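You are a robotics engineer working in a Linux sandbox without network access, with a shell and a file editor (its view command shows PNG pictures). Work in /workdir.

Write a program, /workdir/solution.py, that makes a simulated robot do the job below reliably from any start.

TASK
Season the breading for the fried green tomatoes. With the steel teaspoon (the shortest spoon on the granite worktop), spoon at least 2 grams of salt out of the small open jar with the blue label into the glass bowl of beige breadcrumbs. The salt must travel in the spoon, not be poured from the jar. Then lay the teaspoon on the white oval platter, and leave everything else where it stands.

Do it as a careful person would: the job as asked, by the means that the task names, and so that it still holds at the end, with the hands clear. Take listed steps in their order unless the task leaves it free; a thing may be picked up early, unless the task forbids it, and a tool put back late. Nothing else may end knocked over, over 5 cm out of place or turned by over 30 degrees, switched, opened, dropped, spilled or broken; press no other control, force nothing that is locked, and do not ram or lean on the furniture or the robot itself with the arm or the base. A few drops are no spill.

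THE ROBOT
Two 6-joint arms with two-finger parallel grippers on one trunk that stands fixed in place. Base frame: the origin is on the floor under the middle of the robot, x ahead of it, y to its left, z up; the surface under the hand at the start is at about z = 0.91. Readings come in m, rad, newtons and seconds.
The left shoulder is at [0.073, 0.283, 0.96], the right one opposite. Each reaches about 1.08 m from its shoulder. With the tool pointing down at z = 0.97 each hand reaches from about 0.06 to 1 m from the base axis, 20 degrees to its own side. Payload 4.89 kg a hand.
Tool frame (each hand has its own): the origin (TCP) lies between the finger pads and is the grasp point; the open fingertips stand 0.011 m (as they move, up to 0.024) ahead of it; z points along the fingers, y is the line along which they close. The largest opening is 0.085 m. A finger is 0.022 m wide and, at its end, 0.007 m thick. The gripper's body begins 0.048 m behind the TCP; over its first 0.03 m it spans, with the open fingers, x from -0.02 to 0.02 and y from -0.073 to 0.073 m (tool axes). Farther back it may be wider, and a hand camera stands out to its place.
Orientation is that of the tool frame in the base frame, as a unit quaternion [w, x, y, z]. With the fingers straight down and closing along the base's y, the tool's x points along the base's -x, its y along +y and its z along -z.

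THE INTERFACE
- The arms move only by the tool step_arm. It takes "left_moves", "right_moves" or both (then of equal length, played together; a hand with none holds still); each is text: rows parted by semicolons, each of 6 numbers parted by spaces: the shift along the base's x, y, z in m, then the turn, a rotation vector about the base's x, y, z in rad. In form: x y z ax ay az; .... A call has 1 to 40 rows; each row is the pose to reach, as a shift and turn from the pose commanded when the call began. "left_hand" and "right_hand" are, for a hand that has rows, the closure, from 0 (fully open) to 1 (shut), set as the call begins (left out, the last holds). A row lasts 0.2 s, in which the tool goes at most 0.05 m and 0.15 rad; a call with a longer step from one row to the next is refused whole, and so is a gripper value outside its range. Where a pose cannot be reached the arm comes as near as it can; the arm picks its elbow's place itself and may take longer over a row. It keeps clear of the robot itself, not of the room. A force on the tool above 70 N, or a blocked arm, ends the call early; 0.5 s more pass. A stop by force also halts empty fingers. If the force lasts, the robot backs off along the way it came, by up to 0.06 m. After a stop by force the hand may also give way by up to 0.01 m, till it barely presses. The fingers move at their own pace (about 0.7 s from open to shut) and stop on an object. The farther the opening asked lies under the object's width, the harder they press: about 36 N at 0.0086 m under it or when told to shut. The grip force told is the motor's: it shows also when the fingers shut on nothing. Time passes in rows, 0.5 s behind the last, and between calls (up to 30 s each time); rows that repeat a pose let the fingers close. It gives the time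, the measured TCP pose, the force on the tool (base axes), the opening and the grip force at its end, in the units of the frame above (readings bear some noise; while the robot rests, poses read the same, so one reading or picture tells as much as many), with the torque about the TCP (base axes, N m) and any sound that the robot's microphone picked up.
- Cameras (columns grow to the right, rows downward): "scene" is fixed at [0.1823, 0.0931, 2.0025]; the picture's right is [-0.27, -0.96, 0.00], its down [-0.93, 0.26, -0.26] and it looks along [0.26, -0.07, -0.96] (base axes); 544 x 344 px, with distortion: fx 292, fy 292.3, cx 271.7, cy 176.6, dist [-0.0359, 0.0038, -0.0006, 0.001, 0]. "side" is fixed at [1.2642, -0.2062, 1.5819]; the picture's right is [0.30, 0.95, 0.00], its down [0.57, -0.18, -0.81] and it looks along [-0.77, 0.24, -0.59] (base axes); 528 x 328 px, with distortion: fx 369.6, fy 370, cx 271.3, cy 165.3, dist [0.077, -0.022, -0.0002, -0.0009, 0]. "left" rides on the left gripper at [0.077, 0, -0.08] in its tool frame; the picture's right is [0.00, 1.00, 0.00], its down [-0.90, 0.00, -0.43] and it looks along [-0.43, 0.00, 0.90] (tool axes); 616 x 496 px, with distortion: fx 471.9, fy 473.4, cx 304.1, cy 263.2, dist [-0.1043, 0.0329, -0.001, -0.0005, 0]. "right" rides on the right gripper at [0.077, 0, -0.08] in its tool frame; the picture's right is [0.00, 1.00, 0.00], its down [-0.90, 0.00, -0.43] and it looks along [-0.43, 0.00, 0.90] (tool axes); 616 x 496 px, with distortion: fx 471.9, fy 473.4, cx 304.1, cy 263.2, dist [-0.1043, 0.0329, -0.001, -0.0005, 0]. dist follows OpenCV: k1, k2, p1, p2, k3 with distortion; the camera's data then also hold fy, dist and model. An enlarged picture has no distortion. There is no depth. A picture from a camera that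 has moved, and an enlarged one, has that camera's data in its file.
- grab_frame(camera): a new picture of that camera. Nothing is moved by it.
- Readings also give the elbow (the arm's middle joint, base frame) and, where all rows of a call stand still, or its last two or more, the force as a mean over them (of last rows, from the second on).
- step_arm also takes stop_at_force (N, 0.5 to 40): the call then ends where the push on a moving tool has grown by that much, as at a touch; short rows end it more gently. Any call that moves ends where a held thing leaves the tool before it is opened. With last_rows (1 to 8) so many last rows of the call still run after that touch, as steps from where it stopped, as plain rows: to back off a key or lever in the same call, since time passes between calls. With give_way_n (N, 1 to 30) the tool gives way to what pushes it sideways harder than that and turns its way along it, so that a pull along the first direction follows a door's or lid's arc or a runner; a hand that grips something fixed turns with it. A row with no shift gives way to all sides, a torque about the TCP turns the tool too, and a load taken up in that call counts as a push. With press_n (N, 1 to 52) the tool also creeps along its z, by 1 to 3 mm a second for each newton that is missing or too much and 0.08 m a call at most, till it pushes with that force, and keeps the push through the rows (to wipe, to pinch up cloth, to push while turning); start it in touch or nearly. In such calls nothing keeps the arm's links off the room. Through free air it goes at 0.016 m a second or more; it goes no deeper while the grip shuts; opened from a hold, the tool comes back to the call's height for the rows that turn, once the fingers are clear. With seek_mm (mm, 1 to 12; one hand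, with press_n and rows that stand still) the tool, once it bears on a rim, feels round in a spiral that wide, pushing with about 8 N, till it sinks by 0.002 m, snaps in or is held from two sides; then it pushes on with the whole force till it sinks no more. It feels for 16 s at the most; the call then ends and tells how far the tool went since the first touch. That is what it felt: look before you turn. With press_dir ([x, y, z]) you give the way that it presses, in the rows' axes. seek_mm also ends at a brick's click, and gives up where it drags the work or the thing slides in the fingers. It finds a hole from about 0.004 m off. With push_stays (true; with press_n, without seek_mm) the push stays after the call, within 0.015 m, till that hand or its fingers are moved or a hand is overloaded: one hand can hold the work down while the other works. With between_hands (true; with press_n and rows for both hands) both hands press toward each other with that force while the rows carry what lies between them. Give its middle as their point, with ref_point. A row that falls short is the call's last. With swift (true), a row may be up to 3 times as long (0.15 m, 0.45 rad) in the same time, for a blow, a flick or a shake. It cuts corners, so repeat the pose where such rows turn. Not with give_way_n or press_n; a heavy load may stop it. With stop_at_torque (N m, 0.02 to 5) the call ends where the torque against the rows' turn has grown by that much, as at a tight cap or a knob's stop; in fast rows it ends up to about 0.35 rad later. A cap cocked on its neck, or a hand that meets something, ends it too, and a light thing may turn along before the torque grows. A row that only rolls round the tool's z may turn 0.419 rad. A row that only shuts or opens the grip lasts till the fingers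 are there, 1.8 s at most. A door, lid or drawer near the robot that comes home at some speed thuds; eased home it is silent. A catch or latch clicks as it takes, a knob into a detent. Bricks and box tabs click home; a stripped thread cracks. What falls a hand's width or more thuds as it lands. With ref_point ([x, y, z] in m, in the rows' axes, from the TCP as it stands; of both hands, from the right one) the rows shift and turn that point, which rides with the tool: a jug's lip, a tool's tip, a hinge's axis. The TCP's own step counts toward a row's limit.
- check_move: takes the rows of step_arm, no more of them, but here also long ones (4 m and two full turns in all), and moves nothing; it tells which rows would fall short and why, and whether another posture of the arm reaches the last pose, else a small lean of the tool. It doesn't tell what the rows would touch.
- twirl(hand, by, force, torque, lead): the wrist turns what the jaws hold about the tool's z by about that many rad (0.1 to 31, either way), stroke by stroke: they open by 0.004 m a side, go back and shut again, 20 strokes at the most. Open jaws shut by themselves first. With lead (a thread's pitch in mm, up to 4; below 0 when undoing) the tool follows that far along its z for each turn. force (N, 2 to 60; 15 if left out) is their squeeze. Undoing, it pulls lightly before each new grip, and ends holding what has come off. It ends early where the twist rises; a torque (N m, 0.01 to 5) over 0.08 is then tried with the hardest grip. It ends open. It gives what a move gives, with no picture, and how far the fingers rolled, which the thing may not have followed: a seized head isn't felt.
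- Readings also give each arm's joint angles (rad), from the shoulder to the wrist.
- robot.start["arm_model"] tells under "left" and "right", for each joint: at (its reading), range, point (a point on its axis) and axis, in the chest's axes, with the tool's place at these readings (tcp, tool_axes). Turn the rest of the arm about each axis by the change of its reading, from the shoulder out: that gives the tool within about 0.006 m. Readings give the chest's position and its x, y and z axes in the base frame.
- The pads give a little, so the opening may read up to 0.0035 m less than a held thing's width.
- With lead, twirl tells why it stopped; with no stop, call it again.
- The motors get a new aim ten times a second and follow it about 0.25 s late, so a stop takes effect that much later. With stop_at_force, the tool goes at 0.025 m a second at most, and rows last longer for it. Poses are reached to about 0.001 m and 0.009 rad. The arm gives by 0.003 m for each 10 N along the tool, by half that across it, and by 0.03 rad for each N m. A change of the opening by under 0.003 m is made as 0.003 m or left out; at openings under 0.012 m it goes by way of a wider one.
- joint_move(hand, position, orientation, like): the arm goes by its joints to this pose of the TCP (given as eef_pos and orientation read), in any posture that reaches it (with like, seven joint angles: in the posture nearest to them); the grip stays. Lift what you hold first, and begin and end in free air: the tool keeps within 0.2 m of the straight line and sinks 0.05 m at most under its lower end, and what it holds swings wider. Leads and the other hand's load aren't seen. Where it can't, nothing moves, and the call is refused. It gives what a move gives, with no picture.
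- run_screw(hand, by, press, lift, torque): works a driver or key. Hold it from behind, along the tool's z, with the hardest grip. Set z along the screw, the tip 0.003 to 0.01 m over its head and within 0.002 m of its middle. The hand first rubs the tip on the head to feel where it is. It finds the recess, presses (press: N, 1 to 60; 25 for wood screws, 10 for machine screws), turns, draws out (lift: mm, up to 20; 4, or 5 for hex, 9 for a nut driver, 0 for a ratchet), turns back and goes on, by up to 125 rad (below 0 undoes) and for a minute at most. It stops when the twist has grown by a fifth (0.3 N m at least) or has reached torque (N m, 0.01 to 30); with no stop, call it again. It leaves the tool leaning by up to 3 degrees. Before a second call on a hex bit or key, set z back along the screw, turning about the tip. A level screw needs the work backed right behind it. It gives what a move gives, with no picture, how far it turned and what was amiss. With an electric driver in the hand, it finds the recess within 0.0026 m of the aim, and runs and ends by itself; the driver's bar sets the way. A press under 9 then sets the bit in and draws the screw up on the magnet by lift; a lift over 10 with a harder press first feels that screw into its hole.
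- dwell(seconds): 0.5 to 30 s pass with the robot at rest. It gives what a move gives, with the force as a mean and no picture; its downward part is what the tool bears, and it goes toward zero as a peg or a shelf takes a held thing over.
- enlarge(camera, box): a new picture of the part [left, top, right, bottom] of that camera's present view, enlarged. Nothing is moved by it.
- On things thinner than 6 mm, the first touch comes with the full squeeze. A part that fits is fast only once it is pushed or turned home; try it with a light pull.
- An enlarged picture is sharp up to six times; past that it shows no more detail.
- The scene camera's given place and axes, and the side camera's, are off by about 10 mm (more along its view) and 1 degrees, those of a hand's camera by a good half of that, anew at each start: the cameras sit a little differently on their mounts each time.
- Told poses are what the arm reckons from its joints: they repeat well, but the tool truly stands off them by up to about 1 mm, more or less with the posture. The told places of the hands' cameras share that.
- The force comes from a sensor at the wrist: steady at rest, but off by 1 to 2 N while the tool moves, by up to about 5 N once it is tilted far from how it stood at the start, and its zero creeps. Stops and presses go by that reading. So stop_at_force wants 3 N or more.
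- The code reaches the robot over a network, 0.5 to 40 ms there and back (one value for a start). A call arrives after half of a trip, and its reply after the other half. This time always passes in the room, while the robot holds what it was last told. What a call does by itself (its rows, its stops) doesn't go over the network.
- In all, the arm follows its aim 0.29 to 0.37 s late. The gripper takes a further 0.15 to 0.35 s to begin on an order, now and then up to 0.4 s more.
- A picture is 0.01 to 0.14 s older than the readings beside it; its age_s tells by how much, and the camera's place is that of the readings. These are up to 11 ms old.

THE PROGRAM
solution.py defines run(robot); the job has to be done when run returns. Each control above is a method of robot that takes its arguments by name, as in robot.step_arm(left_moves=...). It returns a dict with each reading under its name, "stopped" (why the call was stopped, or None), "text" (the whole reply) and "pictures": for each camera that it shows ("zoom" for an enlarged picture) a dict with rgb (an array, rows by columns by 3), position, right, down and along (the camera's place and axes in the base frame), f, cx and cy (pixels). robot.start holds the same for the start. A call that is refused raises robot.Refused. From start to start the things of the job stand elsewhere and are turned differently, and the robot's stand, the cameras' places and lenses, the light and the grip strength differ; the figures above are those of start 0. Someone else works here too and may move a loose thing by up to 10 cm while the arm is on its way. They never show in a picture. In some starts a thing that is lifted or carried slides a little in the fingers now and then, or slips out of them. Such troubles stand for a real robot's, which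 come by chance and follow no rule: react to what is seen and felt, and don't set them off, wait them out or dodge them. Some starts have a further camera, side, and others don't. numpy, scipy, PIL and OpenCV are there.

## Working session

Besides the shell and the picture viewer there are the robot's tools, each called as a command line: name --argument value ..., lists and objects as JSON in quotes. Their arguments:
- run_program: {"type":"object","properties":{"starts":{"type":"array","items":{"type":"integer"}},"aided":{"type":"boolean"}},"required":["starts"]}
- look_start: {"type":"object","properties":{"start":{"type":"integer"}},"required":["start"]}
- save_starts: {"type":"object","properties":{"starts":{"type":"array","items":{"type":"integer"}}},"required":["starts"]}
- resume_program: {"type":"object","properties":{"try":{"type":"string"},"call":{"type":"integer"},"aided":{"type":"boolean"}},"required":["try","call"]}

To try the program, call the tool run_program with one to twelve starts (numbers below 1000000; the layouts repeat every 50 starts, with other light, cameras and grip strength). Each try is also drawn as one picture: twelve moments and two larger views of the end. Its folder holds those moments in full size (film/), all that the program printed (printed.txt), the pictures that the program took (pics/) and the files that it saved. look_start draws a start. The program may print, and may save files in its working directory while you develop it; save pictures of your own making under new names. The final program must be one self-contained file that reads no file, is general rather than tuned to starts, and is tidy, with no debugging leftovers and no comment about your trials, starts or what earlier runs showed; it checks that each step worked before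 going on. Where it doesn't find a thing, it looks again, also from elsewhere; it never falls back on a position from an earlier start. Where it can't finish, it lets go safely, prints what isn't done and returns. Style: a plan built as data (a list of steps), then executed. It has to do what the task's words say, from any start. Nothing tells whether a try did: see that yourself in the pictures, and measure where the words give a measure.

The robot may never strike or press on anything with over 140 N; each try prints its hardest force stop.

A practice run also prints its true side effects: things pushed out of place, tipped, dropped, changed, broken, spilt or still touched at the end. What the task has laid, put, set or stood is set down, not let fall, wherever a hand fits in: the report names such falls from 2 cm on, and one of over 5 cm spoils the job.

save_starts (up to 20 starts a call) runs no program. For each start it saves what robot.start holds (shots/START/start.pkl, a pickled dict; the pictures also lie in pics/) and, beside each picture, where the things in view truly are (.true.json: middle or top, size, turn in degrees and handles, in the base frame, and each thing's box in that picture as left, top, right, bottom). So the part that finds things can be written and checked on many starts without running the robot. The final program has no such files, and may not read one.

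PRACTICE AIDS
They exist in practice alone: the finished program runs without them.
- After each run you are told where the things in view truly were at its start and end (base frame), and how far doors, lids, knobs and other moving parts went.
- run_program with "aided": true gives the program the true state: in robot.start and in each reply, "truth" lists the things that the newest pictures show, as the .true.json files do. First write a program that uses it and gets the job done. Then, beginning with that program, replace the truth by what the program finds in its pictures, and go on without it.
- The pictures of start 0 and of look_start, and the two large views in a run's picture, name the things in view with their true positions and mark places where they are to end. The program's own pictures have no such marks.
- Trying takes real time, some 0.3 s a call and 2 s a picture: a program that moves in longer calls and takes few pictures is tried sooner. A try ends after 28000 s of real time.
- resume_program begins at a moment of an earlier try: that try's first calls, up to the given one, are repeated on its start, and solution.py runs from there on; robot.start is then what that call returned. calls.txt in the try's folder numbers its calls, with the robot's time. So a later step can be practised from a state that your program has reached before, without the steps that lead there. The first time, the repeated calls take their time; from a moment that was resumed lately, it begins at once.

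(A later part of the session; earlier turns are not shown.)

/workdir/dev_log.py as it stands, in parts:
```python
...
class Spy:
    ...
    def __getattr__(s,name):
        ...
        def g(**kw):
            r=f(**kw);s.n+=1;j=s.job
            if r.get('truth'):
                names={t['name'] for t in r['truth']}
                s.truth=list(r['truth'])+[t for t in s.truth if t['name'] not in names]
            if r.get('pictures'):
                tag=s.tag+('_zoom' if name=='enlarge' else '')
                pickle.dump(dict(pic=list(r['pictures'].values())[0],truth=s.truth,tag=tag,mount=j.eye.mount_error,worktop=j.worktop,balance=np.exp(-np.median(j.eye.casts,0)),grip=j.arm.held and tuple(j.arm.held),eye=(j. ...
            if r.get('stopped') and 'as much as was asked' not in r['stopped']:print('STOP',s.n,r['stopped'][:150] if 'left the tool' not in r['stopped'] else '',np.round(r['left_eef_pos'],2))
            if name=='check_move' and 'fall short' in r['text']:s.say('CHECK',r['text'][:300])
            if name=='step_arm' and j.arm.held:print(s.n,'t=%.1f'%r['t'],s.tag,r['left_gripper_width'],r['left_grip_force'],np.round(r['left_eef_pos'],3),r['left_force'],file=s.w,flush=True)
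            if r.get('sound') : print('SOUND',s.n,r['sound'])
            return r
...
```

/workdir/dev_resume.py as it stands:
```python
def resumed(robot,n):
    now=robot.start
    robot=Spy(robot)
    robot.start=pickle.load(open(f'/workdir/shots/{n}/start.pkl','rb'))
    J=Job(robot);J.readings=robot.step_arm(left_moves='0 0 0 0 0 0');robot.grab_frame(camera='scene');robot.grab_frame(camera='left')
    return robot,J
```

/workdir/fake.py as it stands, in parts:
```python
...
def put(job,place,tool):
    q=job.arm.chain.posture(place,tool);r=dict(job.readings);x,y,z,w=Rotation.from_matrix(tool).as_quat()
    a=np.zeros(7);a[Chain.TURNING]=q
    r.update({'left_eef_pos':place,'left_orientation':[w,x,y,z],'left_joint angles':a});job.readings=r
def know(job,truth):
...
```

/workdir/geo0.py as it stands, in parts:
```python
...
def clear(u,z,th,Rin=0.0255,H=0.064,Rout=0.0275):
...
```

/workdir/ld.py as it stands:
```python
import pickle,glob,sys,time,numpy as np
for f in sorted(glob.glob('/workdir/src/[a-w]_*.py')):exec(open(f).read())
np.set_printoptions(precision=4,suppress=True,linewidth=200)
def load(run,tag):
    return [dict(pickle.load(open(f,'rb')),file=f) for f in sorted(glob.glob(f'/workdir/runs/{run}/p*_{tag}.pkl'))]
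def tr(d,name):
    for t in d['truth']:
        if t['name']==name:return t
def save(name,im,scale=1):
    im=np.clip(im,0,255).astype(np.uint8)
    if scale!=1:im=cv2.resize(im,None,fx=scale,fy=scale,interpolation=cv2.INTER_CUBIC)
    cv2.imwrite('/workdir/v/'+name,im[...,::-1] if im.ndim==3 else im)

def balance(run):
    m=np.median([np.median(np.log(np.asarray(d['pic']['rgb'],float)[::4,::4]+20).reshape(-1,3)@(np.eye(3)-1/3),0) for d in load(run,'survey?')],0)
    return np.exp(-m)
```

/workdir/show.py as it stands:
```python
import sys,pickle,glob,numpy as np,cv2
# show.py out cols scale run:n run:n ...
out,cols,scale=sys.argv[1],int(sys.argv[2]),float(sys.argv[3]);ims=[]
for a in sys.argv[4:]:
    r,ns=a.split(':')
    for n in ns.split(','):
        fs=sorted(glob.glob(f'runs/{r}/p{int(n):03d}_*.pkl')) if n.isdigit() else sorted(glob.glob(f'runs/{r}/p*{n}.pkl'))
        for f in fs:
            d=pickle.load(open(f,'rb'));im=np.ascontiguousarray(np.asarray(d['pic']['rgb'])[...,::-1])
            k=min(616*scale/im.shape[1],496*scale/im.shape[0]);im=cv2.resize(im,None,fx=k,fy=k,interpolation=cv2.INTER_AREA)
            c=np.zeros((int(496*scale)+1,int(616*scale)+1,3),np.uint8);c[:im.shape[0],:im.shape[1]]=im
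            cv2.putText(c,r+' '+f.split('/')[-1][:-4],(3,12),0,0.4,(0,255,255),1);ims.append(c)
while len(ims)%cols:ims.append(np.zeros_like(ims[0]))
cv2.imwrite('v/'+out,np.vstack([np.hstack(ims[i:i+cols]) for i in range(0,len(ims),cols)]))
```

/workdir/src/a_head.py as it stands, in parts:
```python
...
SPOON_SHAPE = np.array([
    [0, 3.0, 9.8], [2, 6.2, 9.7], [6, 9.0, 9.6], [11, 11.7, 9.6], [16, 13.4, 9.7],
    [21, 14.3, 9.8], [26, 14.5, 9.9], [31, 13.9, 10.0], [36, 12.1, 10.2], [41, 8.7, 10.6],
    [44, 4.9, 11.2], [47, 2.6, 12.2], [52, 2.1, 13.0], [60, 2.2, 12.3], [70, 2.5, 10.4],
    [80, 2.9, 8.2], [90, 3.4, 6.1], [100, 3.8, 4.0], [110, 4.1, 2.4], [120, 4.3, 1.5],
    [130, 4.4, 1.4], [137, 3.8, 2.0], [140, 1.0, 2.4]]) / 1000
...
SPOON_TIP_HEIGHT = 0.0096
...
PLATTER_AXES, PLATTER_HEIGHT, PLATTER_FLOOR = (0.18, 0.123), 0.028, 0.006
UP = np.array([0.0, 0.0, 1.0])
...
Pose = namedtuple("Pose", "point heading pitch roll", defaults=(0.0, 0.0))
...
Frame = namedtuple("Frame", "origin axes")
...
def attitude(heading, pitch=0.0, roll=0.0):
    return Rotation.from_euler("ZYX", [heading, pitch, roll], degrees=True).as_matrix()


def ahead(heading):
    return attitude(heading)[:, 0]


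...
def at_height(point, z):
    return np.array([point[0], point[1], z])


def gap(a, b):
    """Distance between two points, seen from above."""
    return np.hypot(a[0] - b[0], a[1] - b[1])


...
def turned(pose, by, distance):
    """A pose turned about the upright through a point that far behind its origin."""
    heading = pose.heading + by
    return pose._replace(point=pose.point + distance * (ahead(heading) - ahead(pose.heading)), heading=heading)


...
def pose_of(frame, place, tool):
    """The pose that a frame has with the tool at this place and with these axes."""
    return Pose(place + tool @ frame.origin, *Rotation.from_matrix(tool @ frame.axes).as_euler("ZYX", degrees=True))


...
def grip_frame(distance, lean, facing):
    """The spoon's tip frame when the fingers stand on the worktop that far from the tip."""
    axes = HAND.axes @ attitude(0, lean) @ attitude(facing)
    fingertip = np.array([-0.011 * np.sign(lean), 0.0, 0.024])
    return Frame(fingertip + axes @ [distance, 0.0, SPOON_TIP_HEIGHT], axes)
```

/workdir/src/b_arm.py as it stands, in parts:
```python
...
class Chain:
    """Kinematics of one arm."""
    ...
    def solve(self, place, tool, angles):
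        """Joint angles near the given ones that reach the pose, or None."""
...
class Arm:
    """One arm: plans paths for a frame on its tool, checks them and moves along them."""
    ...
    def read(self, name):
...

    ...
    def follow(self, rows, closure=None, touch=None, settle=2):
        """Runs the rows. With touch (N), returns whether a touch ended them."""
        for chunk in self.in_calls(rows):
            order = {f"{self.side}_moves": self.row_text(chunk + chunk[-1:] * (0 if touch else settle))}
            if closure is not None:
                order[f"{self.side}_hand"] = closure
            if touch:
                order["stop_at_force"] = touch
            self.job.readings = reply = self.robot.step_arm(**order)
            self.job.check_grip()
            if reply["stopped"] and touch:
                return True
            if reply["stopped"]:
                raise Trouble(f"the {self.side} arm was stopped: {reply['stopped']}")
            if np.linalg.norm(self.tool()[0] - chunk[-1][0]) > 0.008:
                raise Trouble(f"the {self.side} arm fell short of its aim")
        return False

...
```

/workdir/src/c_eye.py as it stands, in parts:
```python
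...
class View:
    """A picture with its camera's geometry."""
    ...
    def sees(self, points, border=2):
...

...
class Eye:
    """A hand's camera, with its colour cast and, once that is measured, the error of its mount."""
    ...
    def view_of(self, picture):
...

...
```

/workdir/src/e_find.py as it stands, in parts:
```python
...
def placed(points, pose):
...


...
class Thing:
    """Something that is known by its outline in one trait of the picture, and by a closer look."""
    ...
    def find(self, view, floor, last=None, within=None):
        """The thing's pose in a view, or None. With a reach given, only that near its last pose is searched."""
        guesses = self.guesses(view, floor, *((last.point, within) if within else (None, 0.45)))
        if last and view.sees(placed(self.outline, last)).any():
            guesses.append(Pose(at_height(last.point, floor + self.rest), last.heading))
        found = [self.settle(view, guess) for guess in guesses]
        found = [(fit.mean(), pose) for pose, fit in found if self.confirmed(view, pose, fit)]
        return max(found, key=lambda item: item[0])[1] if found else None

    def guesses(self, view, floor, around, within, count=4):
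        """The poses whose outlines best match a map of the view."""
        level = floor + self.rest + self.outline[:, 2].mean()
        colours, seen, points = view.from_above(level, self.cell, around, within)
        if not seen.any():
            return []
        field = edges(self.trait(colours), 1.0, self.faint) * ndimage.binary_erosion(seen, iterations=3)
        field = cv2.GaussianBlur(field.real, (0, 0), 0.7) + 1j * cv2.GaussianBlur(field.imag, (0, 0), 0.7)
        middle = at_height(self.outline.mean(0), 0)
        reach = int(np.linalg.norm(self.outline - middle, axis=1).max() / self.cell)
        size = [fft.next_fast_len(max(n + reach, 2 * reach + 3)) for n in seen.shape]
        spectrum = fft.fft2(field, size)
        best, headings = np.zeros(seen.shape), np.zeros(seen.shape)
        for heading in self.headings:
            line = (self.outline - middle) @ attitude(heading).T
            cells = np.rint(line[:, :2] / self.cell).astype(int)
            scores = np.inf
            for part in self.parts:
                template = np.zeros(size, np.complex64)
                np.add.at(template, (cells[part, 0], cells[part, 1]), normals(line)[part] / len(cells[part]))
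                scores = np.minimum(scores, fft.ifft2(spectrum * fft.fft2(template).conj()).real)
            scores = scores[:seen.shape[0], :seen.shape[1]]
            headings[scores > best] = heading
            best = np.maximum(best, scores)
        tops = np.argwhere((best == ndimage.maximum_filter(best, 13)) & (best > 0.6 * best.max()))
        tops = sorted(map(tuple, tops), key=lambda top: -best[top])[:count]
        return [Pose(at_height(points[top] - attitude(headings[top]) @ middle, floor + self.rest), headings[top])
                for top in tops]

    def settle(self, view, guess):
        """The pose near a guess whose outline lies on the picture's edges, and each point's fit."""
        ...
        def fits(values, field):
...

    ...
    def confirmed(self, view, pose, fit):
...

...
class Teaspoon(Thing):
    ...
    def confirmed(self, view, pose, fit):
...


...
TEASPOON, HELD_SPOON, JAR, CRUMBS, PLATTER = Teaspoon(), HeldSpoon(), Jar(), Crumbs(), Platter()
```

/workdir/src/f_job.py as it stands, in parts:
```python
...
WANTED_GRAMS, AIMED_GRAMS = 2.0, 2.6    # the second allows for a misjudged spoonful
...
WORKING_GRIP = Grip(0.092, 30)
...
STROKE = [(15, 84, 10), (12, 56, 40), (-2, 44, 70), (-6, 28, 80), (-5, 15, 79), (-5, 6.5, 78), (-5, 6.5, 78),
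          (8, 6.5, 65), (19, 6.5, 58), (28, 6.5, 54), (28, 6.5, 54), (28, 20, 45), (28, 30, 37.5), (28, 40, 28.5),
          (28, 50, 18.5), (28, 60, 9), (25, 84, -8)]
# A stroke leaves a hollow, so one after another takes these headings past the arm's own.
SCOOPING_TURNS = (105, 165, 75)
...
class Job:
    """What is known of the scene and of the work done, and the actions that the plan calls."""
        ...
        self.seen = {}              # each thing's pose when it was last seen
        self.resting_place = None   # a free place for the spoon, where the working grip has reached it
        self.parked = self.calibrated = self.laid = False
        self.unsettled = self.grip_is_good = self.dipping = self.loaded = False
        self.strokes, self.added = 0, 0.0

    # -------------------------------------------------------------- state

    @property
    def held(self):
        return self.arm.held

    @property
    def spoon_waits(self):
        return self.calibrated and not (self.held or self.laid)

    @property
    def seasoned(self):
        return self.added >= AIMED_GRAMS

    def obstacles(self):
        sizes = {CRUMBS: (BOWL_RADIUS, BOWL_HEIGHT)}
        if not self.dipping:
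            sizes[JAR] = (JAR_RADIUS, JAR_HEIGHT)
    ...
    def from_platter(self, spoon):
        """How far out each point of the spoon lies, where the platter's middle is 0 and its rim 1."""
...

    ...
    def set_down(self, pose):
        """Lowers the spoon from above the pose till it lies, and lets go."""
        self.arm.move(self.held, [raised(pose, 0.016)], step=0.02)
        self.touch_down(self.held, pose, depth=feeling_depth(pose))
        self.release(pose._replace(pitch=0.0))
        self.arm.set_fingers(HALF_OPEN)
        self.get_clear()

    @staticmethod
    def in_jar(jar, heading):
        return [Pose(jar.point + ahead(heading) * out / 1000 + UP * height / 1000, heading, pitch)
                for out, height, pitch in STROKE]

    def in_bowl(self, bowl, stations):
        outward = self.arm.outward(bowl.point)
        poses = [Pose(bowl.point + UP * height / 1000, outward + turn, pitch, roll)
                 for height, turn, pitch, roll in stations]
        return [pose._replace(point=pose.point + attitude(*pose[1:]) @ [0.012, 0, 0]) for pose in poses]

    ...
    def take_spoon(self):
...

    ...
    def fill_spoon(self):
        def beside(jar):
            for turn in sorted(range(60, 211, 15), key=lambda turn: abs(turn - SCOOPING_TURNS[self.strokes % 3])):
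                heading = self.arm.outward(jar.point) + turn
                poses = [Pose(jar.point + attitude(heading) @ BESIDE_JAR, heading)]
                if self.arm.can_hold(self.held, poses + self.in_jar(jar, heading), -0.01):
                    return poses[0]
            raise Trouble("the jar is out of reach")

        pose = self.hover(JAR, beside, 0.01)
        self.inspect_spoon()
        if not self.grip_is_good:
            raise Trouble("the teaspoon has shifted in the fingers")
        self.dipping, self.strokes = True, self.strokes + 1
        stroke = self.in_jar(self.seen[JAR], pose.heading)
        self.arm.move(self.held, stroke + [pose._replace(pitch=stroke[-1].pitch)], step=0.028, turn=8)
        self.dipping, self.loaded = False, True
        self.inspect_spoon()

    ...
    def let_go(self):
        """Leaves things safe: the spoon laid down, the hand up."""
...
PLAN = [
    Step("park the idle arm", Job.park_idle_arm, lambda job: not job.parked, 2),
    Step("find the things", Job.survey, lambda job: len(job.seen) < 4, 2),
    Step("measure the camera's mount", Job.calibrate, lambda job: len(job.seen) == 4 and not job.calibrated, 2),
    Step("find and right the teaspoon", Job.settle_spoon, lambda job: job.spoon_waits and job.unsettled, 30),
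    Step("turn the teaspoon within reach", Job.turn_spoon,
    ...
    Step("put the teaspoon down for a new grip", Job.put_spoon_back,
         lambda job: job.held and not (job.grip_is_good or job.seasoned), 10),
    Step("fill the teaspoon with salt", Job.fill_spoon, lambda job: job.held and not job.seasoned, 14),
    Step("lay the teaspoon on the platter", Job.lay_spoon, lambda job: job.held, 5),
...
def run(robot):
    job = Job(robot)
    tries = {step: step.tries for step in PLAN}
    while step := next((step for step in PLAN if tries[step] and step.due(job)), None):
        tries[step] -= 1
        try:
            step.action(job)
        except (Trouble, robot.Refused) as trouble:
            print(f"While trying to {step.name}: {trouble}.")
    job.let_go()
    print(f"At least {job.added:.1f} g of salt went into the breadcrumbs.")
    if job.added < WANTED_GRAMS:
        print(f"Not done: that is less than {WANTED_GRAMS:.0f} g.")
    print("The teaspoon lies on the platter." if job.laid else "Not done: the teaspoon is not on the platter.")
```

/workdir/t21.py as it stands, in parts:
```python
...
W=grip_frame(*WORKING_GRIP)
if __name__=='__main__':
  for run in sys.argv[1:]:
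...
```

run_program --starts '[26,0,1,8,14]' --aided true

```text
start 26: the program ran to its end; ended at 738 s after 486 calls; force stops 0; side effects: none; picture: runs/027_start26/film.png
truly, at the start (base frame, m): teaspoon middle [0.299, -0.156, 0.917], turned -94.0 degrees; salt jar middle [0.404, 0.009, 0.942], turned -16.0 degrees; crumb bowl middle [0.821, 0.184, 0.956], turned -90.0 degrees; serving platter middle [0.283, 0.352, 0.924], turned -91.0 degrees; salt jar cap middle [0.57, -0.15, 0.918], turned -90.0 degrees; green tomato slice middle [0.543, 0.244, 0.92], turned 145.0 degrees; green tomato slice middle [0.554, 0.324, 0.92], turned -168.0 degrees; green tomato slice middle [0.544, 0.403, 0.92], turned -121.0 degrees; baking tray middle [0.591, 0.274, 0.922], turned -92.0 degrees; green tomato slice middle [0.55, 0.159, 0.92], turned 98.0 degrees; paper towel middle [0.591, 0.273, 0.914], its own corners [[0.484, 0.452, 0.915], [0.474, 0.1, 0.914], [0.698, 0.094, 0.914], [0.708, 0.446, 0.914]], 100% lying open; glass lid middle [0.82, -0.187, 1.093], turned -109.0 degrees; electric skillet middle [0.818, -0.181, 0.992], turned -90.0 degrees; green tomato slice middle [0.663, 0.307, 0.92], turned 4.0 degrees; green tomato slice middle [0.653, 0.393, 0.92], turned 51.0 degrees; green tomato slice middle [0.666, 0.235, 0.921], turned -43.0 degrees
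truly, at the end (base frame, m): teaspoon middle [0.283, 0.35, 0.923], turned 88.0 degrees; salt jar middle [0.417, 0.041, 0.942], turned -18.0 degrees; crumb bowl middle [0.821, 0.184, 0.956], turned -90.0 degrees; serving platter middle [0.283, 0.352, 0.924], turned -91.0 degrees; green tomato slice middle [0.543, 0.244, 0.92], turned 145.0 degrees; green tomato slice middle [0.554, 0.324, 0.92], turned -168.0 degrees; green tomato slice middle [0.544, 0.403, 0.92], turned -121.0 degrees; green tomato slice middle [0.55, 0.159, 0.92], turned 98.0 degrees; baking tray middle [0.591, 0.274, 0.922], turned -92.0 degrees; paper towel middle [0.591, 0.273, 0.914], its own corners [[0.484, 0.452, 0.915], [0.474, 0.1, 0.914], [0.698, 0.094, 0.914], [0.708, 0.446, 0.914]], 100% lying open
While trying to empty the teaspoon over the breadcrumbs: the left arm finds no free way.
While trying to empty the teaspoon over the breadcrumbs: the left arm finds no free way.
While trying to empty the teaspoon over the breadcrumbs: the left arm finds no free way.
While trying to empty the teaspoon over the breadcrumbs: the left arm finds no free way.
While trying to empty the teaspoon over the breadcrumbs: the left arm finds no free way.
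While trying to empty the teaspoon over the breadcrumbs: the left arm finds no free way.
While trying to empty the teaspoon over the breadcrumbs: the left arm finds no free way.
While trying to empty the teaspoon over the breadcrumbs: the left arm finds no free way.
While trying to empty the teaspoon over the breadcrumbs: the left arm finds no free way.
While trying to empty the teaspoon over the breadcrumbs: the left arm finds no free way.
While trying to empty the teaspoon over the breadcrumbs: the left arm finds no free way.
While trying to empty the teaspoon over the breadcrumbs: could not find the bowl of breadcrumbs.
While trying to fill the teaspoon with salt: the teaspoon has shifted in the fingers.
While trying to fill the teaspoon with salt: the teaspoon has shifted in the fingers.
While trying to take the teaspoon: the teaspoon is not to be seen where it was.
While trying to fill the teaspoon with salt: the teaspoon has shifted in the fingers.
While trying to fill the teaspoon with salt: the teaspoon has shifted in the fingers.
While trying to fill the teaspoon with salt: the teaspoon has shifted in the fingers.
While trying to fill the teaspoon with salt: the teaspoon has shifted in the fingers.
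At least 0.0 g of salt went into the breadcrumbs.
Not done: that is less than 2 g.
The teaspoon lies on the platter.
take fill(2.4) dump dump dump dump dump dump dump dump dump dump dump dump fill(2.4) fill(2.2) fill(2.4) fill(2.4) fill(2.1) put settle take fill(0.0) put settle take settle take fill(0.0) put settle take fill(2.4) fill(2.3) fill(2.4) fill(0.0) put settle take fill(0.0) put settle take fill(1.4) put settle take lay

start 0: the program ran to its end; ended at 1148 s after 691 calls; force stops 0; side effects: spilled 5 ml or g; something was spilt; picture: runs/027_start0/film.png
truly, at the start (base frame, m): teaspoon middle [0.299, -0.152, 0.917], turned -45.0 degrees; salt jar middle [0.372, 0.016, 0.942], turned 170.0 degrees; crumb bowl middle [0.821, 0.134, 0.956], turned -90.0 degrees; serving platter middle [0.32, 0.25, 0.924], turned -90.0 degrees; green tomato slice middle [0.544, 0.353, 0.92], turned -121.0 degrees; green tomato slice middle [0.554, 0.274, 0.92], turned -168.0 degrees; green tomato slice middle [0.543, 0.194, 0.92], turned 145.0 degrees; baking tray middle [0.591, 0.224, 0.922], turned -92.0 degrees; paper towel middle [0.591, 0.223, 0.914], its own corners [[0.484, 0.402, 0.915], [0.474, 0.05, 0.914], [0.698, 0.044, 0.914], [0.708, 0.396, 0.914]], 100% lying open; green tomato slice middle [0.653, 0.343, 0.92], turned 51.0 degrees; salt jar cap middle [0.57, -0.2, 0.918], turned -90.0 degrees; green tomato slice middle [0.663, 0.257, 0.92], turned 4.0 degrees; green tomato slice middle [0.55, 0.109, 0.92], turned 98.0 degrees; green tomato slice middle [0.666, 0.185, 0.921], turned -43.0 degrees; dredging fork middle [0.505, 0.6, 0.921], turned -86.0 degrees; green tomato slice middle [0.656, 0.109, 0.92], turned -90.0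 degrees
truly, at the end (base frame, m): teaspoon middle [0.295, -0.148, 0.917], turned -45.0 degrees; salt jar middle [0.379, 0.032, 0.942], turned 172.0 degrees; crumb bowl middle [0.821, 0.134, 0.956], turned -90.0 degrees; serving platter middle [0.32, 0.25, 0.924], turned -90.0 degrees; salt jar cap middle [0.57, -0.2, 0.918], turned -90.0 degrees
in row 3 (left hand): the held thing left the tool; the commanded pose is now the measured one.
While trying to take the teaspoon: the teaspoon is not to be seen where it was.
While trying to take the teaspoon: the teaspoon is not to be seen where it was.
While trying to take the teaspoon: the teaspoon is not to be seen where it was.
While trying to take the teaspoon: the teaspoon is not to be seen where it was.
While trying to take the teaspoon: the teaspoon is not to be seen where it was.
While trying to take the teaspoon: the teaspoon is not to be seen where it was.
While trying to take the teaspoon: the teaspoon is not to be seen where it was.
While trying to take the teaspoon: the teaspoon is not to be seen where it was.
While trying to take the teaspoon: the teaspoon is not to be seen where it was.
While trying to take the teaspoon: the teaspoon is not to be seen where it was.
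While trying to take the teaspoon: the teaspoon is not to be seen where it was.
While trying to take the teaspoon: the teaspoon is not to be seen where it was.
STOP 495  [ 0.28 -0.13  1.02]
While trying to take the teaspoon: the teaspoon slipped out of the fingers.
While trying to fill the teaspoon with salt: the teaspoon has shifted in the fingers.
While trying to take the teaspoon: the teaspoon is not to be seen where it was.
While trying to take the teaspoon: the teaspoon is not to be seen where it was.
While trying to take the teaspoon: the teaspoon is not to be seen where it was.
STOP 604  [ 0.28 -0.13  1.04]
While trying to take the teaspoon: the teaspoon slipped out of the fingers.
While trying to take the teaspoon: the teaspoon is not to be seen where it was.
While trying to fill the teaspoon with salt: the teaspoon has shifted in the fingers.
While trying to take the teaspoon: the teaspoon is not to be seen where it was.
While trying to take the teaspoon: the teaspoon is not to be seen where it was.
At least 0.0 g of salt went into the breadcrumbs.
Not done: that is less than 2 g.
Not done: the teaspoon is not on the platter.
take fill(2.3) dump dump dump dump dump dump dump dump dump dump dump dump put settle settle take settle take settle take settle take fill(2.4) fill(2.4) fill(2.4) fill(2.4) put settle take settle take settle take settle take settle take settle take settle take settle take settle take settle take settle take fill(1.6) fill(1.8) put settle take settle take settle take settle take settle take settle take fill(1.2) put settle take settle take settle

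start 1: the program ran to its end; ended at 223 s after 133 calls; force stops 0; side effects: spilled 5 ml or g; something was spilt; picture: runs/027_start1/film.png
truly, at the start (base frame, m): teaspoon middle [0.364, -0.13, 0.917], turned -114.0 degrees; salt jar middle [0.527, -0.102, 0.942], turned 91.0 degrees; crumb bowl middle [0.821, 0.084, 0.956], turned -90.0 degrees; serving platter middle [0.32, 0.2, 0.924], turned -90.0 degrees; salt jar cap middle [0.57, -0.25, 0.918], turned -90.0 degrees; green tomato slice middle [0.554, 0.224, 0.92], turned -168.0 degrees; green tomato slice middle [0.543, 0.144, 0.92], turned 145.0 degrees; baking tray middle [0.591, 0.174, 0.922], turned -92.0 degrees; green tomato slice middle [0.544, 0.303, 0.92], turned -121.0 degrees; paper towel middle [0.591, 0.173, 0.914], its own corners [[0.484, 0.352, 0.915], [0.474, 0.0, 0.914], [0.698, -0.006, 0.914], [0.708, 0.346, 0.914]], 100% lying open; green tomato slice middle [0.663, 0.207, 0.92], turned 4.0 degrees; green tomato slice middle [0.55, 0.059, 0.92], turned 98.0 degrees; green tomato slice middle [0.653, 0.293, 0.92], turned 51.0 degrees; green tomato slice middle [0.666, 0.135, 0.921], turned -43.0 degrees; green tomato slice middle [0.656, 0.059, 0.92], turned -90.0 degrees; glass lid middle [0.82, -0.287, 1.093], turned -109.0 degrees
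truly, at the end (base frame, m): teaspoon middle [0.319, 0.199, 0.923], turned 90.0 degrees; salt jar middle [0.531, -0.094, 0.942], turned 90.0 degrees; crumb bowl middle [0.821, 0.084, 0.956], turned -90.0 degrees; serving platter middle [0.32, 0.2, 0.924], turned -90.0 degrees; green tomato slice middle [0.543, 0.144, 0.92], turned 145.0 degrees; green tomato slice middle [0.554, 0.224, 0.92], turned -168.0 degrees; green tomato slice middle [0.55, 0.059, 0.92], turned 98.0 degrees; green tomato slice middle [0.544, 0.303, 0.92], turned -121.0 degrees; baking tray middle [0.591, 0.174, 0.922], turned -92.0 degrees; paper towel middle [0.591, 0.173, 0.914], its own corners [[0.484, 0.352, 0.915], [0.474, 0.0, 0.914], [0.698, -0.006, 0.914], [0.708, 0.346, 0.914]], 100% lying open
At least 3.2 g of salt went into the breadcrumbs.
The teaspoon lies on the platter.
take fill(2.4) [2.4] put settle take fill(1.0) [0.8] lay

start 8: the program ran to its end; ended at 745 s after 512 calls; force stops 0; side effects: spilled 5 ml or g; something was spilt; picture: runs/027_start8/film.png
truly, at the start (base frame, m): teaspoon middle [0.385, -0.065, 0.917], turned -1.0 degrees; salt jar middle [0.433, 0.013, 0.942], turned -160.0 degrees; crumb bowl middle [0.821, 0.184, 0.956], turned -90.0 degrees; serving platter middle [0.32, 0.3, 0.924], turned -90.0 degrees; green tomato slice middle [0.543, 0.244, 0.92], turned 145.0 degrees; green tomato slice middle [0.554, 0.324, 0.92], turned -168.0 degrees; baking tray middle [0.591, 0.274, 0.922], turned -92.0 degrees; paper towel middle [0.591, 0.273, 0.914], its own corners [[0.484, 0.452, 0.915], [0.474, 0.1, 0.914], [0.698, 0.094, 0.914], [0.708, 0.446, 0.914]], 100% lying open; green tomato slice middle [0.544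, 0.403, 0.92], turned -121.0 degrees; green tomato slice middle [0.55, 0.159, 0.92], turned 98.0 degrees; green tomato slice middle [0.663, 0.307, 0.92], turned 4.0 degrees; green tomato slice middle [0.666, 0.235, 0.921], turned -43.0 degrees; green tomato slice middle [0.653, 0.393, 0.92], turned 51.0 degrees; green tomato slice middle [0.656, 0.16, 0.92], turned -90.0 degrees; salt jar cap middle [0.57, -0.15, 0.918], turned -90.0 degrees; buttermilk bowl middle [0.822, 0.379, 0.949], turned -90.0 degrees
truly, at the end (base frame, m): teaspoon middle [0.32, 0.299, 0.923], turned 90.0 degrees; salt jar middle [0.438, 0.043, 0.942], turned -161.0 degrees; crumb bowl middle [0.821, 0.184, 0.956], turned -90.0 degrees; serving platter middle [0.32, 0.3, 0.924], turned -90.0 degrees; green tomato slice middle [0.543, 0.244, 0.92], turned 145.0 degrees; green tomato slice middle [0.554, 0.324, 0.92], turned -168.0 degrees; green tomato slice middle [0.55, 0.159, 0.92], turned 98.0 degrees; green tomato slice middle [0.544, 0.403, 0.92], turned -121.0 degrees; baking tray middle [0.591, 0.274, 0.922], turned -92.0 degrees; paper towel middle [0.591, 0.273, 0.914], its own corners [[0.484, 0.452, 0.915], [0.474, 0.1, 0.914], [0.698, 0.094, 0.914], [0.708, 0.446, 0.914]], 100% lying open
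truly, parts that move: heat dial turns from 0 (shut) to 220 (open) degrees: 40 at the start, 40 to 40 on the way, 40 at the end; second utensil unit drawer slides from 0 (shut) to 495 (open) mm: 0 at the start, 0 to 0 on the way, 0 at the end
While trying to empty the teaspoon over the breadcrumbs: the left arm finds no free way.
While trying to empty the teaspoon over the breadcrumbs: the left arm finds no free way.
While trying to empty the teaspoon over the breadcrumbs: the left arm finds no free way.
While trying to empty the teaspoon over the breadcrumbs: the left arm finds no free way.
While trying to empty the teaspoon over the breadcrumbs: the left arm finds no free way.
While trying to empty the teaspoon over the breadcrumbs: the left arm finds no free way.
While trying to empty the teaspoon over the breadcrumbs: the left arm finds no free way.
While trying to empty the teaspoon over the breadcrumbs: the left arm finds no free way.
While trying to empty the teaspoon over the breadcrumbs: the left arm finds no free way.
STOP 116  [ 0.47 -0.17  1.21]
While trying to empty the teaspoon over the breadcrumbs: the teaspoon slipped out of the fingers.
STOP 159  [ 0.33 -0.24  1.01]
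While trying to take the teaspoon: the teaspoon slipped out of the fingers.
While trying to take the teaspoon: the teaspoon is not to be seen where it was.
STOP 190  [ 0.33 -0.24  1.02]
While trying to take the teaspoon: the teaspoon slipped out of the fingers.
While trying to empty the teaspoon over the breadcrumbs: the left arm finds no free way.
While trying to empty the teaspoon over the breadcrumbs: the left arm finds no free way.
While trying to fill the teaspoon with salt: the teaspoon has shifted in the fingers.
While trying to fill the teaspoon with salt: the teaspoon has shifted in the fingers.
STOP 424  [0.36 0.02 1.05]
While trying to fill the teaspoon with salt: the teaspoon slipped out of the fingers.
At least 0.0 g of salt went into the breadcrumbs.
Not done: that is less than 2 g.
The teaspoon lies on the platter.
take fill(2.4) dump dump dump dump dump dump dump dump dump dump settle take settle take settle take settle take fill(2.4) dump dump fill(2.0) fill(0.9) put settle take fill(2.4) fill(2.4) fill(1.5) put settle take fill(1.9) fill(0.9) put settle take fill(0.5) fill(0.8) put settle take fill(0.6) settle take fill(0.2) fill(1.3) put settle take lay

start 14: the program ran to its end; ended at 1966 s after 969 calls; force stops 0; side effects: something was spilt; picture: runs/027_start14/film.png
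truly, at the start (base frame, m): teaspoon middle [0.269, -0.208, 0.917], turned -39.0 degrees; salt jar middle [0.484, -0.103, 0.942], turned -154.0 degrees; crumb bowl middle [0.821, 0.084, 0.956], turned -90.0 degrees; serving platter middle [0.299, 0.275, 0.924], turned 90.0 degrees; salt jar cap middle [0.57, -0.25, 0.918], turned -90.0 degrees; green tomato slice middle [0.554, 0.224, 0.92], turned -168.0 degrees; green tomato slice middle [0.544, 0.303, 0.92], turned -121.0 degrees; green tomato slice middle [0.543, 0.144, 0.92], turned 145.0 degrees; baking tray middle [0.591, 0.174, 0.922], turned -92.0 degrees; paper towel middle [0.591, 0.173, 0.914], its own corners [[0.484, 0.352, 0.915], [0.474, 0.0, 0.914], [0.698, -0.006, 0.914], [0.708, 0.346, 0.914]], 100% lying open; green tomato slice middle [0.653, 0.293, 0.92], turned 51.0 degrees; green tomato slice middle [0.663, 0.207, 0.92], turned 4.0 degrees; glass lid middle [0.82, -0.287, 1.093], turned -109.0 degrees; green tomato slice middle [0.55, 0.059, 0.92], turned 98.0 degrees; green tomato slice middle [0.666, 0.135, 0.921], turned -43.0 degrees; electric skillet middle [0.818, -0.281, 0.992], turned -90.0 degrees
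truly, at the end (base frame, m): teaspoon middle [0.264, -0.203, 0.917], turned -39.0 degrees; salt jar middle [0.484, -0.103, 0.942], turned -154.0 degrees; crumb bowl middle [0.821, 0.084, 0.956], turned -90.0 degrees; serving platter middle [0.299, 0.275, 0.924], turned 90.0 degrees; salt jar cap middle [0.57, -0.25, 0.918], turned -90.0 degrees
easpoon over the breadcrumbs: the left arm finds no free way.
While trying to empty the teaspoon over the breadcrumbs: the left arm finds no free way.
While trying to empty the teaspoon over the breadcrumbs: the left arm finds no free way.
While trying to empty the teaspoon over the breadcrumbs: the left arm finds no free way.
While trying to take the teaspoon: the teaspoon is not to be seen where it was.
While trying to take the teaspoon: the teaspoon is not to be seen where it was.
While trying to take the teaspoon: the teaspoon is not to be seen where it was.
While trying to take the teaspoon: the teaspoon is not to be seen where it was.
While trying to take the teaspoon: the teaspoon is not to be seen where it was.
While trying to take the teaspoon: the teaspoon is not to be seen where it was.
While trying to take the teaspoon: the teaspoon is not to be seen where it was.
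While trying to take the teaspoon: the teaspoon is not to be seen where it was.
While trying to take the teaspoon: the teaspoon is not to be seen where it was.
While trying to take the teaspoon: the teaspoon is not to be seen where it was.
While trying to take the teaspoon: the teaspoon is not to be seen where it was.
While trying to take the teaspoon: the teaspoon is not to be seen where it was.
While trying to take the teaspoon: the teaspoon is not to be seen where it was.
While trying to take the teaspoon: the teaspoon is not to be seen where it was.
While trying to take the teaspoon: the teaspoon is not to be seen where it was.
While trying to take the teaspoon: the teaspoon is not to be seen where it was.
While trying to take the teaspoon: the teaspoon is not to be seen where it was.
While trying to take the teaspoon: the teaspoon is not to be seen where it was.
While trying to take the teaspoon: the teaspoon is not to be seen where it was.
While trying to take the teaspoon: the teaspoon is not to be seen where it was.
While trying to take the teaspoon: the teaspoon is not to be seen where it was.
At least 0.0 g of salt went into the breadcrumbs.
Not done: that is less than 2 g.
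Not done: the teaspoon is not on the platter.
take settle take settle take fill(1.0) dump dump dump dump dump dump dump dump dump dump dump dump put settle take settle take settle take settle take settle take settle take settle take settle take settle take settle take settle take settle take settle take settle take settle take settle take settle take settle take settle take settle take settle take settle
```

```bash
cd /workdir; for s in 0 14 26 8; do echo $s $(grep '!!.*not to be seen' runs/027_start$s/log.txt | awk '{print $1}' | head -22 | tr '\n' ' '); done; a=$(grep '!!.*not to be seen' runs/027_start0/log.txt | awk '{print $1}' | sed -n '1p;16p' | tr '\n' ',' | sed 's/,$//'); b=$(grep '!!.*not to be seen' runs/027_start14/log.txt | awk '{print $1}' | sed -n '1p;10p' | tr '\n' ',' | sed 's/,$//'); c=$(grep '!!.*not to be seen' runs/027_start26/log.txt | awk '{print $1}' | head -1); d=$(grep '!!.*not to be seen' runs/027_start8/log.txt | awk '{print $1}' | head -1); python3 show.py a.png 3 0.7 027_start0:$a 027_start14:$b 027_start26:$c 027_start8:$d
```

```text
0 216 232 274 354 368 382 396 410 424 437 451 467 551 565 579 611 666 680
14 218 254 289 326 361 397 432 468 504 541 577 612 648 684 721 756 791 827 864 900 936
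26 260
8 171
```

View /workdir/v/a.png

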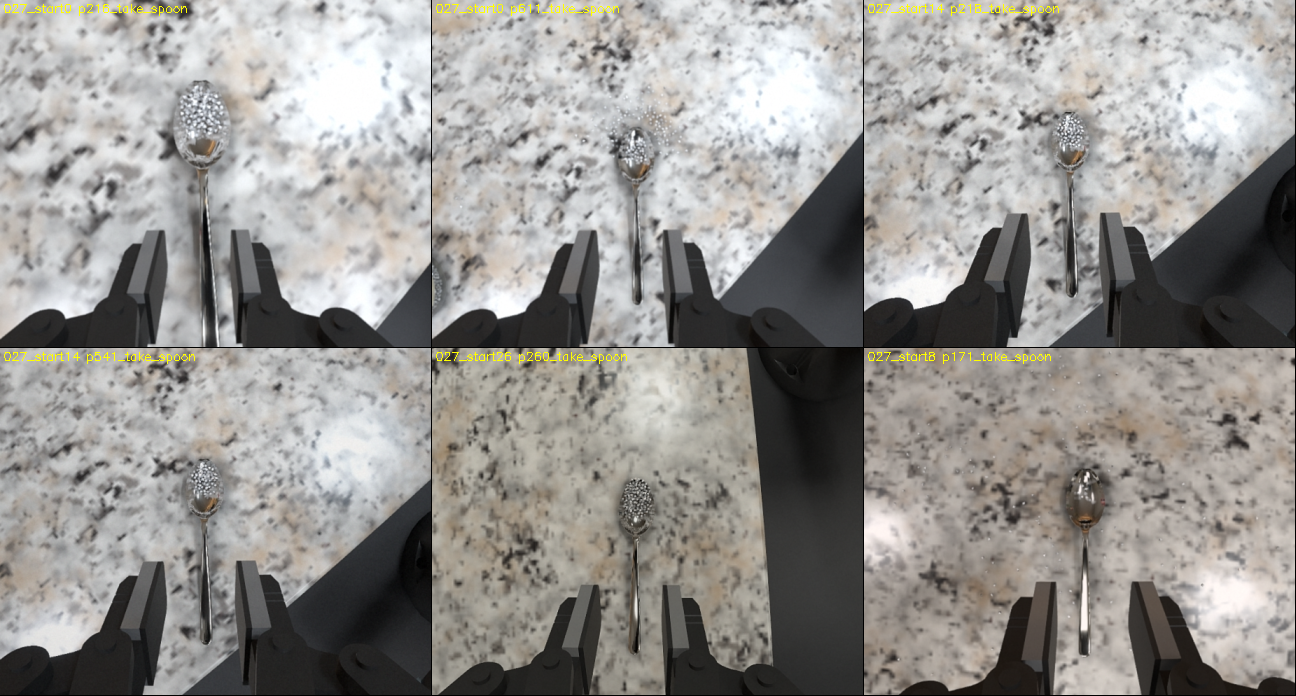

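```bash
cd /workdir && cat > t35.py <<'E'
exec(open('/workdir/ld.py').read())
from multiprocessing import Pool
def one(f):
    d=pickle.load(open(f,'rb'));v=View(d['pic'],d['mount'],d['balance']);t=tr(d,'teaspoon')
    if t['centre'][2]>0.92:return None
    T=Pose(at_height(t['centre'],d['worktop']+SPOON_TIP_HEIGHT)+0.07*ahead(t['yaw']),t['yaw'])
    if not v.sees(T.point):return None
    r=np.random.default_rng(len(f)+int(f[-18:-15]));o=[]
    for sh in ([0.001,-0.001,0],attitude(T.heading)@[r.uniform(-.02,.04),r.choice([-1,1])*r.uniform(.03,.08),0],attitude(T.heading)@[r.choice([-1,1])*r.uniform(.012,.03),0,0]):
        p,fit=TEASPOON.settle(v,T._replace(point=T.point+sh))
        o.append([fit.mean()]+[fit[q].mean() for q in TEASPOON.parts]+[gap(p.point,T.point)*1000])
    return f,np.array(o)
fs=sorted(glob.glob('runs/027_*/p*take_spoon.pkl'))[::2]+sorted(glob.glob('runs/026_*/p*take_spoon.pkl'))[::3]
with Pool(4) as P:R=[r for r in P.map(one,fs) if r]
A=np.array([r[1] for r in R]);print(len(A))
for k,n in enumerate(['true','beside','along']):print(n,'\n',np.percentile(A[:,k],[0,3,10,50,90,97,100],axis=0).T.round(2))
for f,o in sorted(R,key=lambda r:r[1][0,0])[:6]:print(f[5:-15],o[0].round(2))
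E
nproc; time python3 t35.py
```

```text
2
82
true 
 [[0.39 0.4  0.42 0.52 0.65 0.66 0.67]
 [0.18 0.22 0.33 0.61 0.85 0.87 0.91]
 [0.12 0.15 0.19 0.43 0.73 0.75 0.79]
 [0.41 0.47 0.5  0.55 0.59 0.62 0.64]
 [0.18 0.25 0.38 0.84 2.   2.84 4.79]]
beside 
 [[ 0.02  0.03  0.04  0.08  0.16  0.19  0.24]
 [-0.03 -0.02  0.01  0.08  0.19  0.25  0.31]
 [-0.01  0.01  0.02  0.07  0.14  0.17  0.42]
 [ 0.    0.01  0.02  0.08  0.2   0.28  0.38]
 [25.79 28.05 38.46 62.23 79.9  87.38 89.9 ]]
along 
 [[ 0.17  0.19  0.23  0.33  0.39  0.48  0.64]
 [-0.1   0.02  0.04  0.09  0.24  0.52  0.79]
 [-0.14 -0.03  0.02  0.11  0.24  0.43  0.72]
 [ 0.24  0.31  0.34  0.49  0.59  0.61  0.65]
 [ 0.44  3.7   6.23 17.25 24.33 26.77 29.07]]
027_start14/p936 [0.39 0.38 0.12 0.52 0.51]
027_start14/p577 [0.4  0.44 0.16 0.5  0.26]
027_start14/p864 [0.4  0.27 0.22 0.53 4.79]
027_start0/p437 [0.4  0.2  0.28 0.52 2.11]
027_start14/p361 [0.4  0.43 0.14 0.52 0.28]
027_start0/p666 [0.4  0.18 0.21 0.57 2.69]
real	0m32.899s
user	1m4.088s
sys	0m0.846s
```

```bash
cd /workdir && python3 - <<'E'
p='src/e_find.py';s=open(p).read()
old=s[s.index("        found = [self.settle(view, guess) for guess in guesses]"):s.index("    def guesses")]
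new='''        found = []
        for pose, fit in (self.settle(view, guess) for guess in guesses):
            # Where the thing is expected, a fainter outline will do.
            expected = last is not None and gap(pose.point, last.point) < 0.005
            if self.confirmed(view, pose, fit + 0.14 * expected):
                found.append((fit.mean(), pose))
        return max(found, key=lambda item: item[0])[1] if found else None

'''
s=s.replace(old,new);open(p,'w').write(s)
p='src/f_job.py';s=open(p).read()
old=s[s.index("    @staticmethod\n    def in_jar("):s.index("    def in_bowl(")]
new='''    def in_jar(self, jar, heading):
        farthest = np.inf if self.strokes < NUDGING_STROKES else JAR_WALL
        return [Pose(jar.point + ahead(heading) * min(out, farthest) / 1000 + UP * height / 1000, heading, pitch)
                for out, height, pitch in STROKE]

'''
s=s.replace(old,new)
s=s.replace('''# A stroke leaves''','''# The wall is this near (mm), so the tip stays on it and nudges the jar a little. After so many strokes it stops short.
JAR_WALL, NUDGING_STROKES = 22.5, 5
# A stroke leaves''')
s=s.replace('''        self.dipping, self.strokes = True, self.strokes + 1
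        stroke = self.in_jar(self.seen[JAR], pose.heading)
''','''        stroke = self.in_jar(self.seen[JAR], pose.heading)
        self.dipping, self.strokes = True, self.strokes + 1
''')
old=s[s.index("    tries = {step"):s.index("    job.let_go()")]
new='''    tries, failed = {step: step.tries for step in PLAN}, []
    while step := next((step for step in PLAN if tries[step] and step.due(job)), None):
        tries[step] -= 1
        try:
            step.action(job)
            failed.clear()
        except (Trouble, robot.Refused) as trouble:
            print(f"While trying to {step.name}: {trouble}.")
            failed.append(step)
            if failed[-3:] == [step] * 3:
                tries[step] = 0
'''
s=s.replace(old,new)
s=s.replace('''    @property
    def seasoned(self):
        return self.added >= AIMED_GRAMS
''','''    @property
    def seasoned(self):
        return self.added >= AIMED_GRAMS

    @property
    def wants_salt(self):
        return self.held and not (self.loaded or self.seasoned)
''')
s=s.replace("lambda job: job.held and not (job.grip_is_good or job.seasoned), 10)","lambda job: job.wants_salt and not job.grip_is_good, 10)")
s=s.replace("lambda job: job.held and not job.seasoned, 14)","lambda job: job.wants_salt, 14)")
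open(p,'w').write(s)
E
cat > sim.py <<'E'
exec(open('/workdir/ld.py').read())
import json,io,contextlib,collections
from multiprocessing import Pool
W=grip_frame(*WORKING_GRIP)
def layout(n,r):
    T={}
    for f in glob.glob(f'/workdir/shots/{n%30}/**/*.true.json',recursive=True):
        j=json.load(open(f));j=j if isinstance(j,list) else list(j.values())[0] if not 'things' in j else j['things']
        for t in j:T[t['name']]=t
    return T
class Sim:
    class Refused(Exception):pass
    def __init__(s,n,things,r,slip):
        s.start=pickle.load(open(f'/workdir/shots/{n%30}/start.pkl','rb'));s.r=dict(s.start);s.r['stopped']=None;s.T=things;s.rng=r;s.slip=slip
        s.ch={k:Chain(s.start,k) for k in('left','right')};s.grip=None;s.t=0;s.cl=0;s.log=[];s.minfree=9
    def check_move(s,**k):return {'text':''}
    def tool(s,side):
        w,x,y,z=s.r[side+'_orientation'];return np.array(s.r[side+'_eef_pos']),Rotation.from_quat([x,y,z,w]).as_matrix()
    def frame(s):
        g=s.grip;d=s.slid;H=0.087
        oh=lambda a:np.array([-a,0,np.interp(a,SPOON_SHAPE[:,0],SPOON_SHAPE[:,2])-SPOON_TIP_HEIGHT-0.001])
        turn=attitude(0,np.degrees(s.sag/H));return Frame(g.origin+g.axes@(oh(H)-turn@oh(H-d)),g.axes@turn)
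    def drop(s,noise):
        P=pose_of(s.frame(),*s.tool('left'));P=turned(P,s.rng.normal()*noise*400,0.07)
        z=0.9196+(0.006 if s.job.from_platter(P).mean()<1 else 0)
        s.T[TEASPOON]=Pose(at_height(P.point+s.rng.normal(size=3)*noise,z),P.heading);s.grip=None
    def step_arm(s,**k):
        side='left' if 'left_moves' in k else 'right';p0,t0=s.tool(side);q=np.array(s.r[side+'_joint angles'])[Chain.TURNING];r=s.r=dict(s.r);r['stopped']=None;s.t+=1
        if side=='left' and 'left_hand' in k and k['left_hand']!=s.cl:
            s.cl=k['left_hand'];r['left_gripper_width']=0.026 if s.cl<1 else 0
            if s.cl<1 and s.grip:s.drop(0.0005)
            elif s.cl==1 and p0[2]<0.94 and s.job.pinching:
                P=s.T[TEASPOON];s.grip=Frame(t0.T@(P.point-p0),t0.T@attitude(P.heading));s.slid=0;s.sag=s.rng.uniform(0,0.004);r['left_gripper_width']=0.0072
                s.falls=s.slip and s.rng.random()<0.35
        last=np.zeros(6)
        for row in k[side+'_moves'].split(';'):
            v=np.array(row.split(),float);R=Rotation.from_rotvec(v[3:])
            assert np.linalg.norm(v[:3]-last[:3])<0.05 and (R*Rotation.from_rotvec(last[3:]).inv()).magnitude()<0.15,'long';last=v
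            p,t=p0+v[:3],R.as_matrix()@t0;q=s.ch[side].solve(p,t,q);assert q is not None;s.t+=0.2
            x,y,z,w=Rotation.from_matrix(t).as_quat();a=np.zeros(7);a[Chain.TURNING]=q
            r.update({side+'_eef_pos':p,side+'_orientation':[w,x,y,z],side+'_joint angles':a})
            if side=='right':continue
            low=(p+Arm.HULL@t.T)[:,2].min()
            if s.grip:
                if s.slip and s.rng.random()<0.028:d=s.rng.uniform(0.002,0.008);s.slid+=d;s.sag+=d*s.rng.uniform(0.3,1.0)
                if s.slid>0.055 or s.falls and p[2]>1.0:
                    s.log.append('FELL' if s.slid>0.055 else 'slip');s.drop(0.008);r['stopped']='left the tool';r['left_gripper_width']=0;break
                P=pose_of(s.frame(),p,t);low=min(low,placed(np.array([-0.02,0,-0.0096]),P)[2])
            if 'stop_at_force' in k and low<0.91+(0.006 if gap(p,s.T[PLATTER].point)<0.1 else 0):r['stopped']='touch';break
        return r
def pic(eye):
    place,tool=eye.arm.tool();right,down,along=(tool@eye.axes).T
    return eye.view_of(dict(eye.first,position=place+tool@eye.origin,right=right,down=down,along=along))
Eye.take=pic
def notice(self,thing,view):
    if view is None:return None
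    P=self.robot.T[thing]
    if thing is TEASPOON and self.robot.grip:return None
    if view.sees(placed(thing.outline,P)).mean()>(0.85 if thing in(TEASPOON,JAR) else 0.6):self.seen[thing]=P;return P
Job.notice=notice
def inspect(self):
    g=self.arm.held=self.robot.frame();slide,_,sag=W.axes.T@(g.origin-W.origin);self.grip_is_good=bool(self.fits(slide,sag)) if hasattr(self,'fits') else -0.005<slide<0.01 and -0.016<sag<0.008
    return 1.8 if self.loaded else 0
Job.inspect_spoon=inspect
measure_mount=lambda v,s:(np.zeros(6),0.91);Thing.find=lambda *a,**k:None
_p=Job.pinch
def pinch(self,g):
    self.pinching=True
    try:_p(self,g)
    finally:self.pinching=False
Job.pinch=pinch;Job.pinching=False
_i=Job.__init__
def init(self,robot):robot.job=self;_i(self,robot)
Job.__init__=init
def make(seed,moved):
    r=np.random.default_rng(seed);dx=r.choice([0,0,0.05]);dy=r.choice([-0.05,0,0.05]);P=lambda x,y,h=0:Pose(np.array([x,y,0.91]),h)
    while True:
        T={CRUMBS:P(0.821+dx,0.134+dy),PLATTER:P(0.32+dx-r.uniform(0,0.04),0.25+dy+r.uniform(-0.04,0.07),90+r.uniform(-6,6)),JAR:P(r.uniform(0.37,0.53)+dx,r.uniform(-0.07,0.02)+dy)}
        h=r.uniform(-180,180);T[TEASPOON]=Pose(np.array([r.uniform(0.265,0.39)+dx,r.uniform(-0.25,-0.07)+dy,0.9196])+0.07*ahead(h),h)
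        if moved:
            k=list(T)[r.choice([0,1,2,2,3,3])];T[k]=T[k]._replace(point=T[k].point+ahead(r.uniform(0,360))*r.uniform(0.04,0.1))
        o=placed(TEASPOON.outline,T[TEASPOON]);pl=lambda x:np.linalg.norm(((x-T[PLATTER].point)@attitude(T[PLATTER].heading))[...,:2]/PLATTER_AXES,axis=-1).min()
        if min(gap(x,T[JAR].point) for x in o)>0.05 and pl(o)>1.1 and pl(T[JAR].point)>1.22 and o[:,0].min()>0.2 and T[JAR].point[0]<0.6:return T,r
def one(a):
    seed,moved=a;T,r=make(seed,moved);desc=' '.join('%s(%.2f,%.2f,%.0f)'%(k.name[:4],*v.point[:2],v.heading) for k,v in T.items());S=Sim(seed,T,r,seed%2);out=io.StringIO()
    with contextlib.redirect_stdout(out):
        try:run(S)
        except Exception as e:import traceback;print('CRASH',traceback.format_exc()[-300:])
    L=[l for l in out.getvalue().splitlines() if not any(w in l for w in('slipped','shifted','At least','lies on'))]+[l for l in S.log if l!='slip']
    return seed,desc,L,S.t
if __name__=='__main__':
    a,b,m=map(int,sys.argv[1:4]);n=0
    with Pool(2) as P:
        for seed,desc,L,t in P.imap(one,[(s,m) for s in range(a,b)]):
            if L:n+=1;print(seed,desc,'t=%d'%t,'\n    ',' | '.join(f'{c}x '+l.replace('While trying to ','').replace(' the teaspoon','')[:200 if 'CRASH' in l else 75] for l,c in collections.Counter(L).items()),flush=True)
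    print(n,'of',b-a)
E
export OMP_NUM_THREADS=1 OPENBLAS_NUM_THREADS=1; time python3 sim.py 0 40 0
```

```text
5 bowl(0.87,0.18,0) plat(0.34,0.32,87) salt(0.43,0.01,0) teas(0.38,-0.23,-33) t=432 
     3x empty over the breadcrumbs: the left arm finds no free way. | 1x Not done: that is less than 2 g.
11 bowl(0.82,0.08,0) plat(0.30,0.23,84) salt(0.39,-0.04,0) teas(0.22,-0.16,-155) t=61 
     3x take: the left arm finds no free way. | 1x Not done: that is less than 2 g. | 1x Not done: is not on the platter.
31 bowl(0.82,0.18,0) plat(0.32,0.33,90) salt(0.48,-0.02,0) teas(0.22,-0.05,-162) t=226 
     3x empty over the breadcrumbs: the left arm finds no free way. | 1x Not done: that is less than 2 g.
3 of 40
real	0m15.112s
user	0m28.660s
sys	0m0.184s
```

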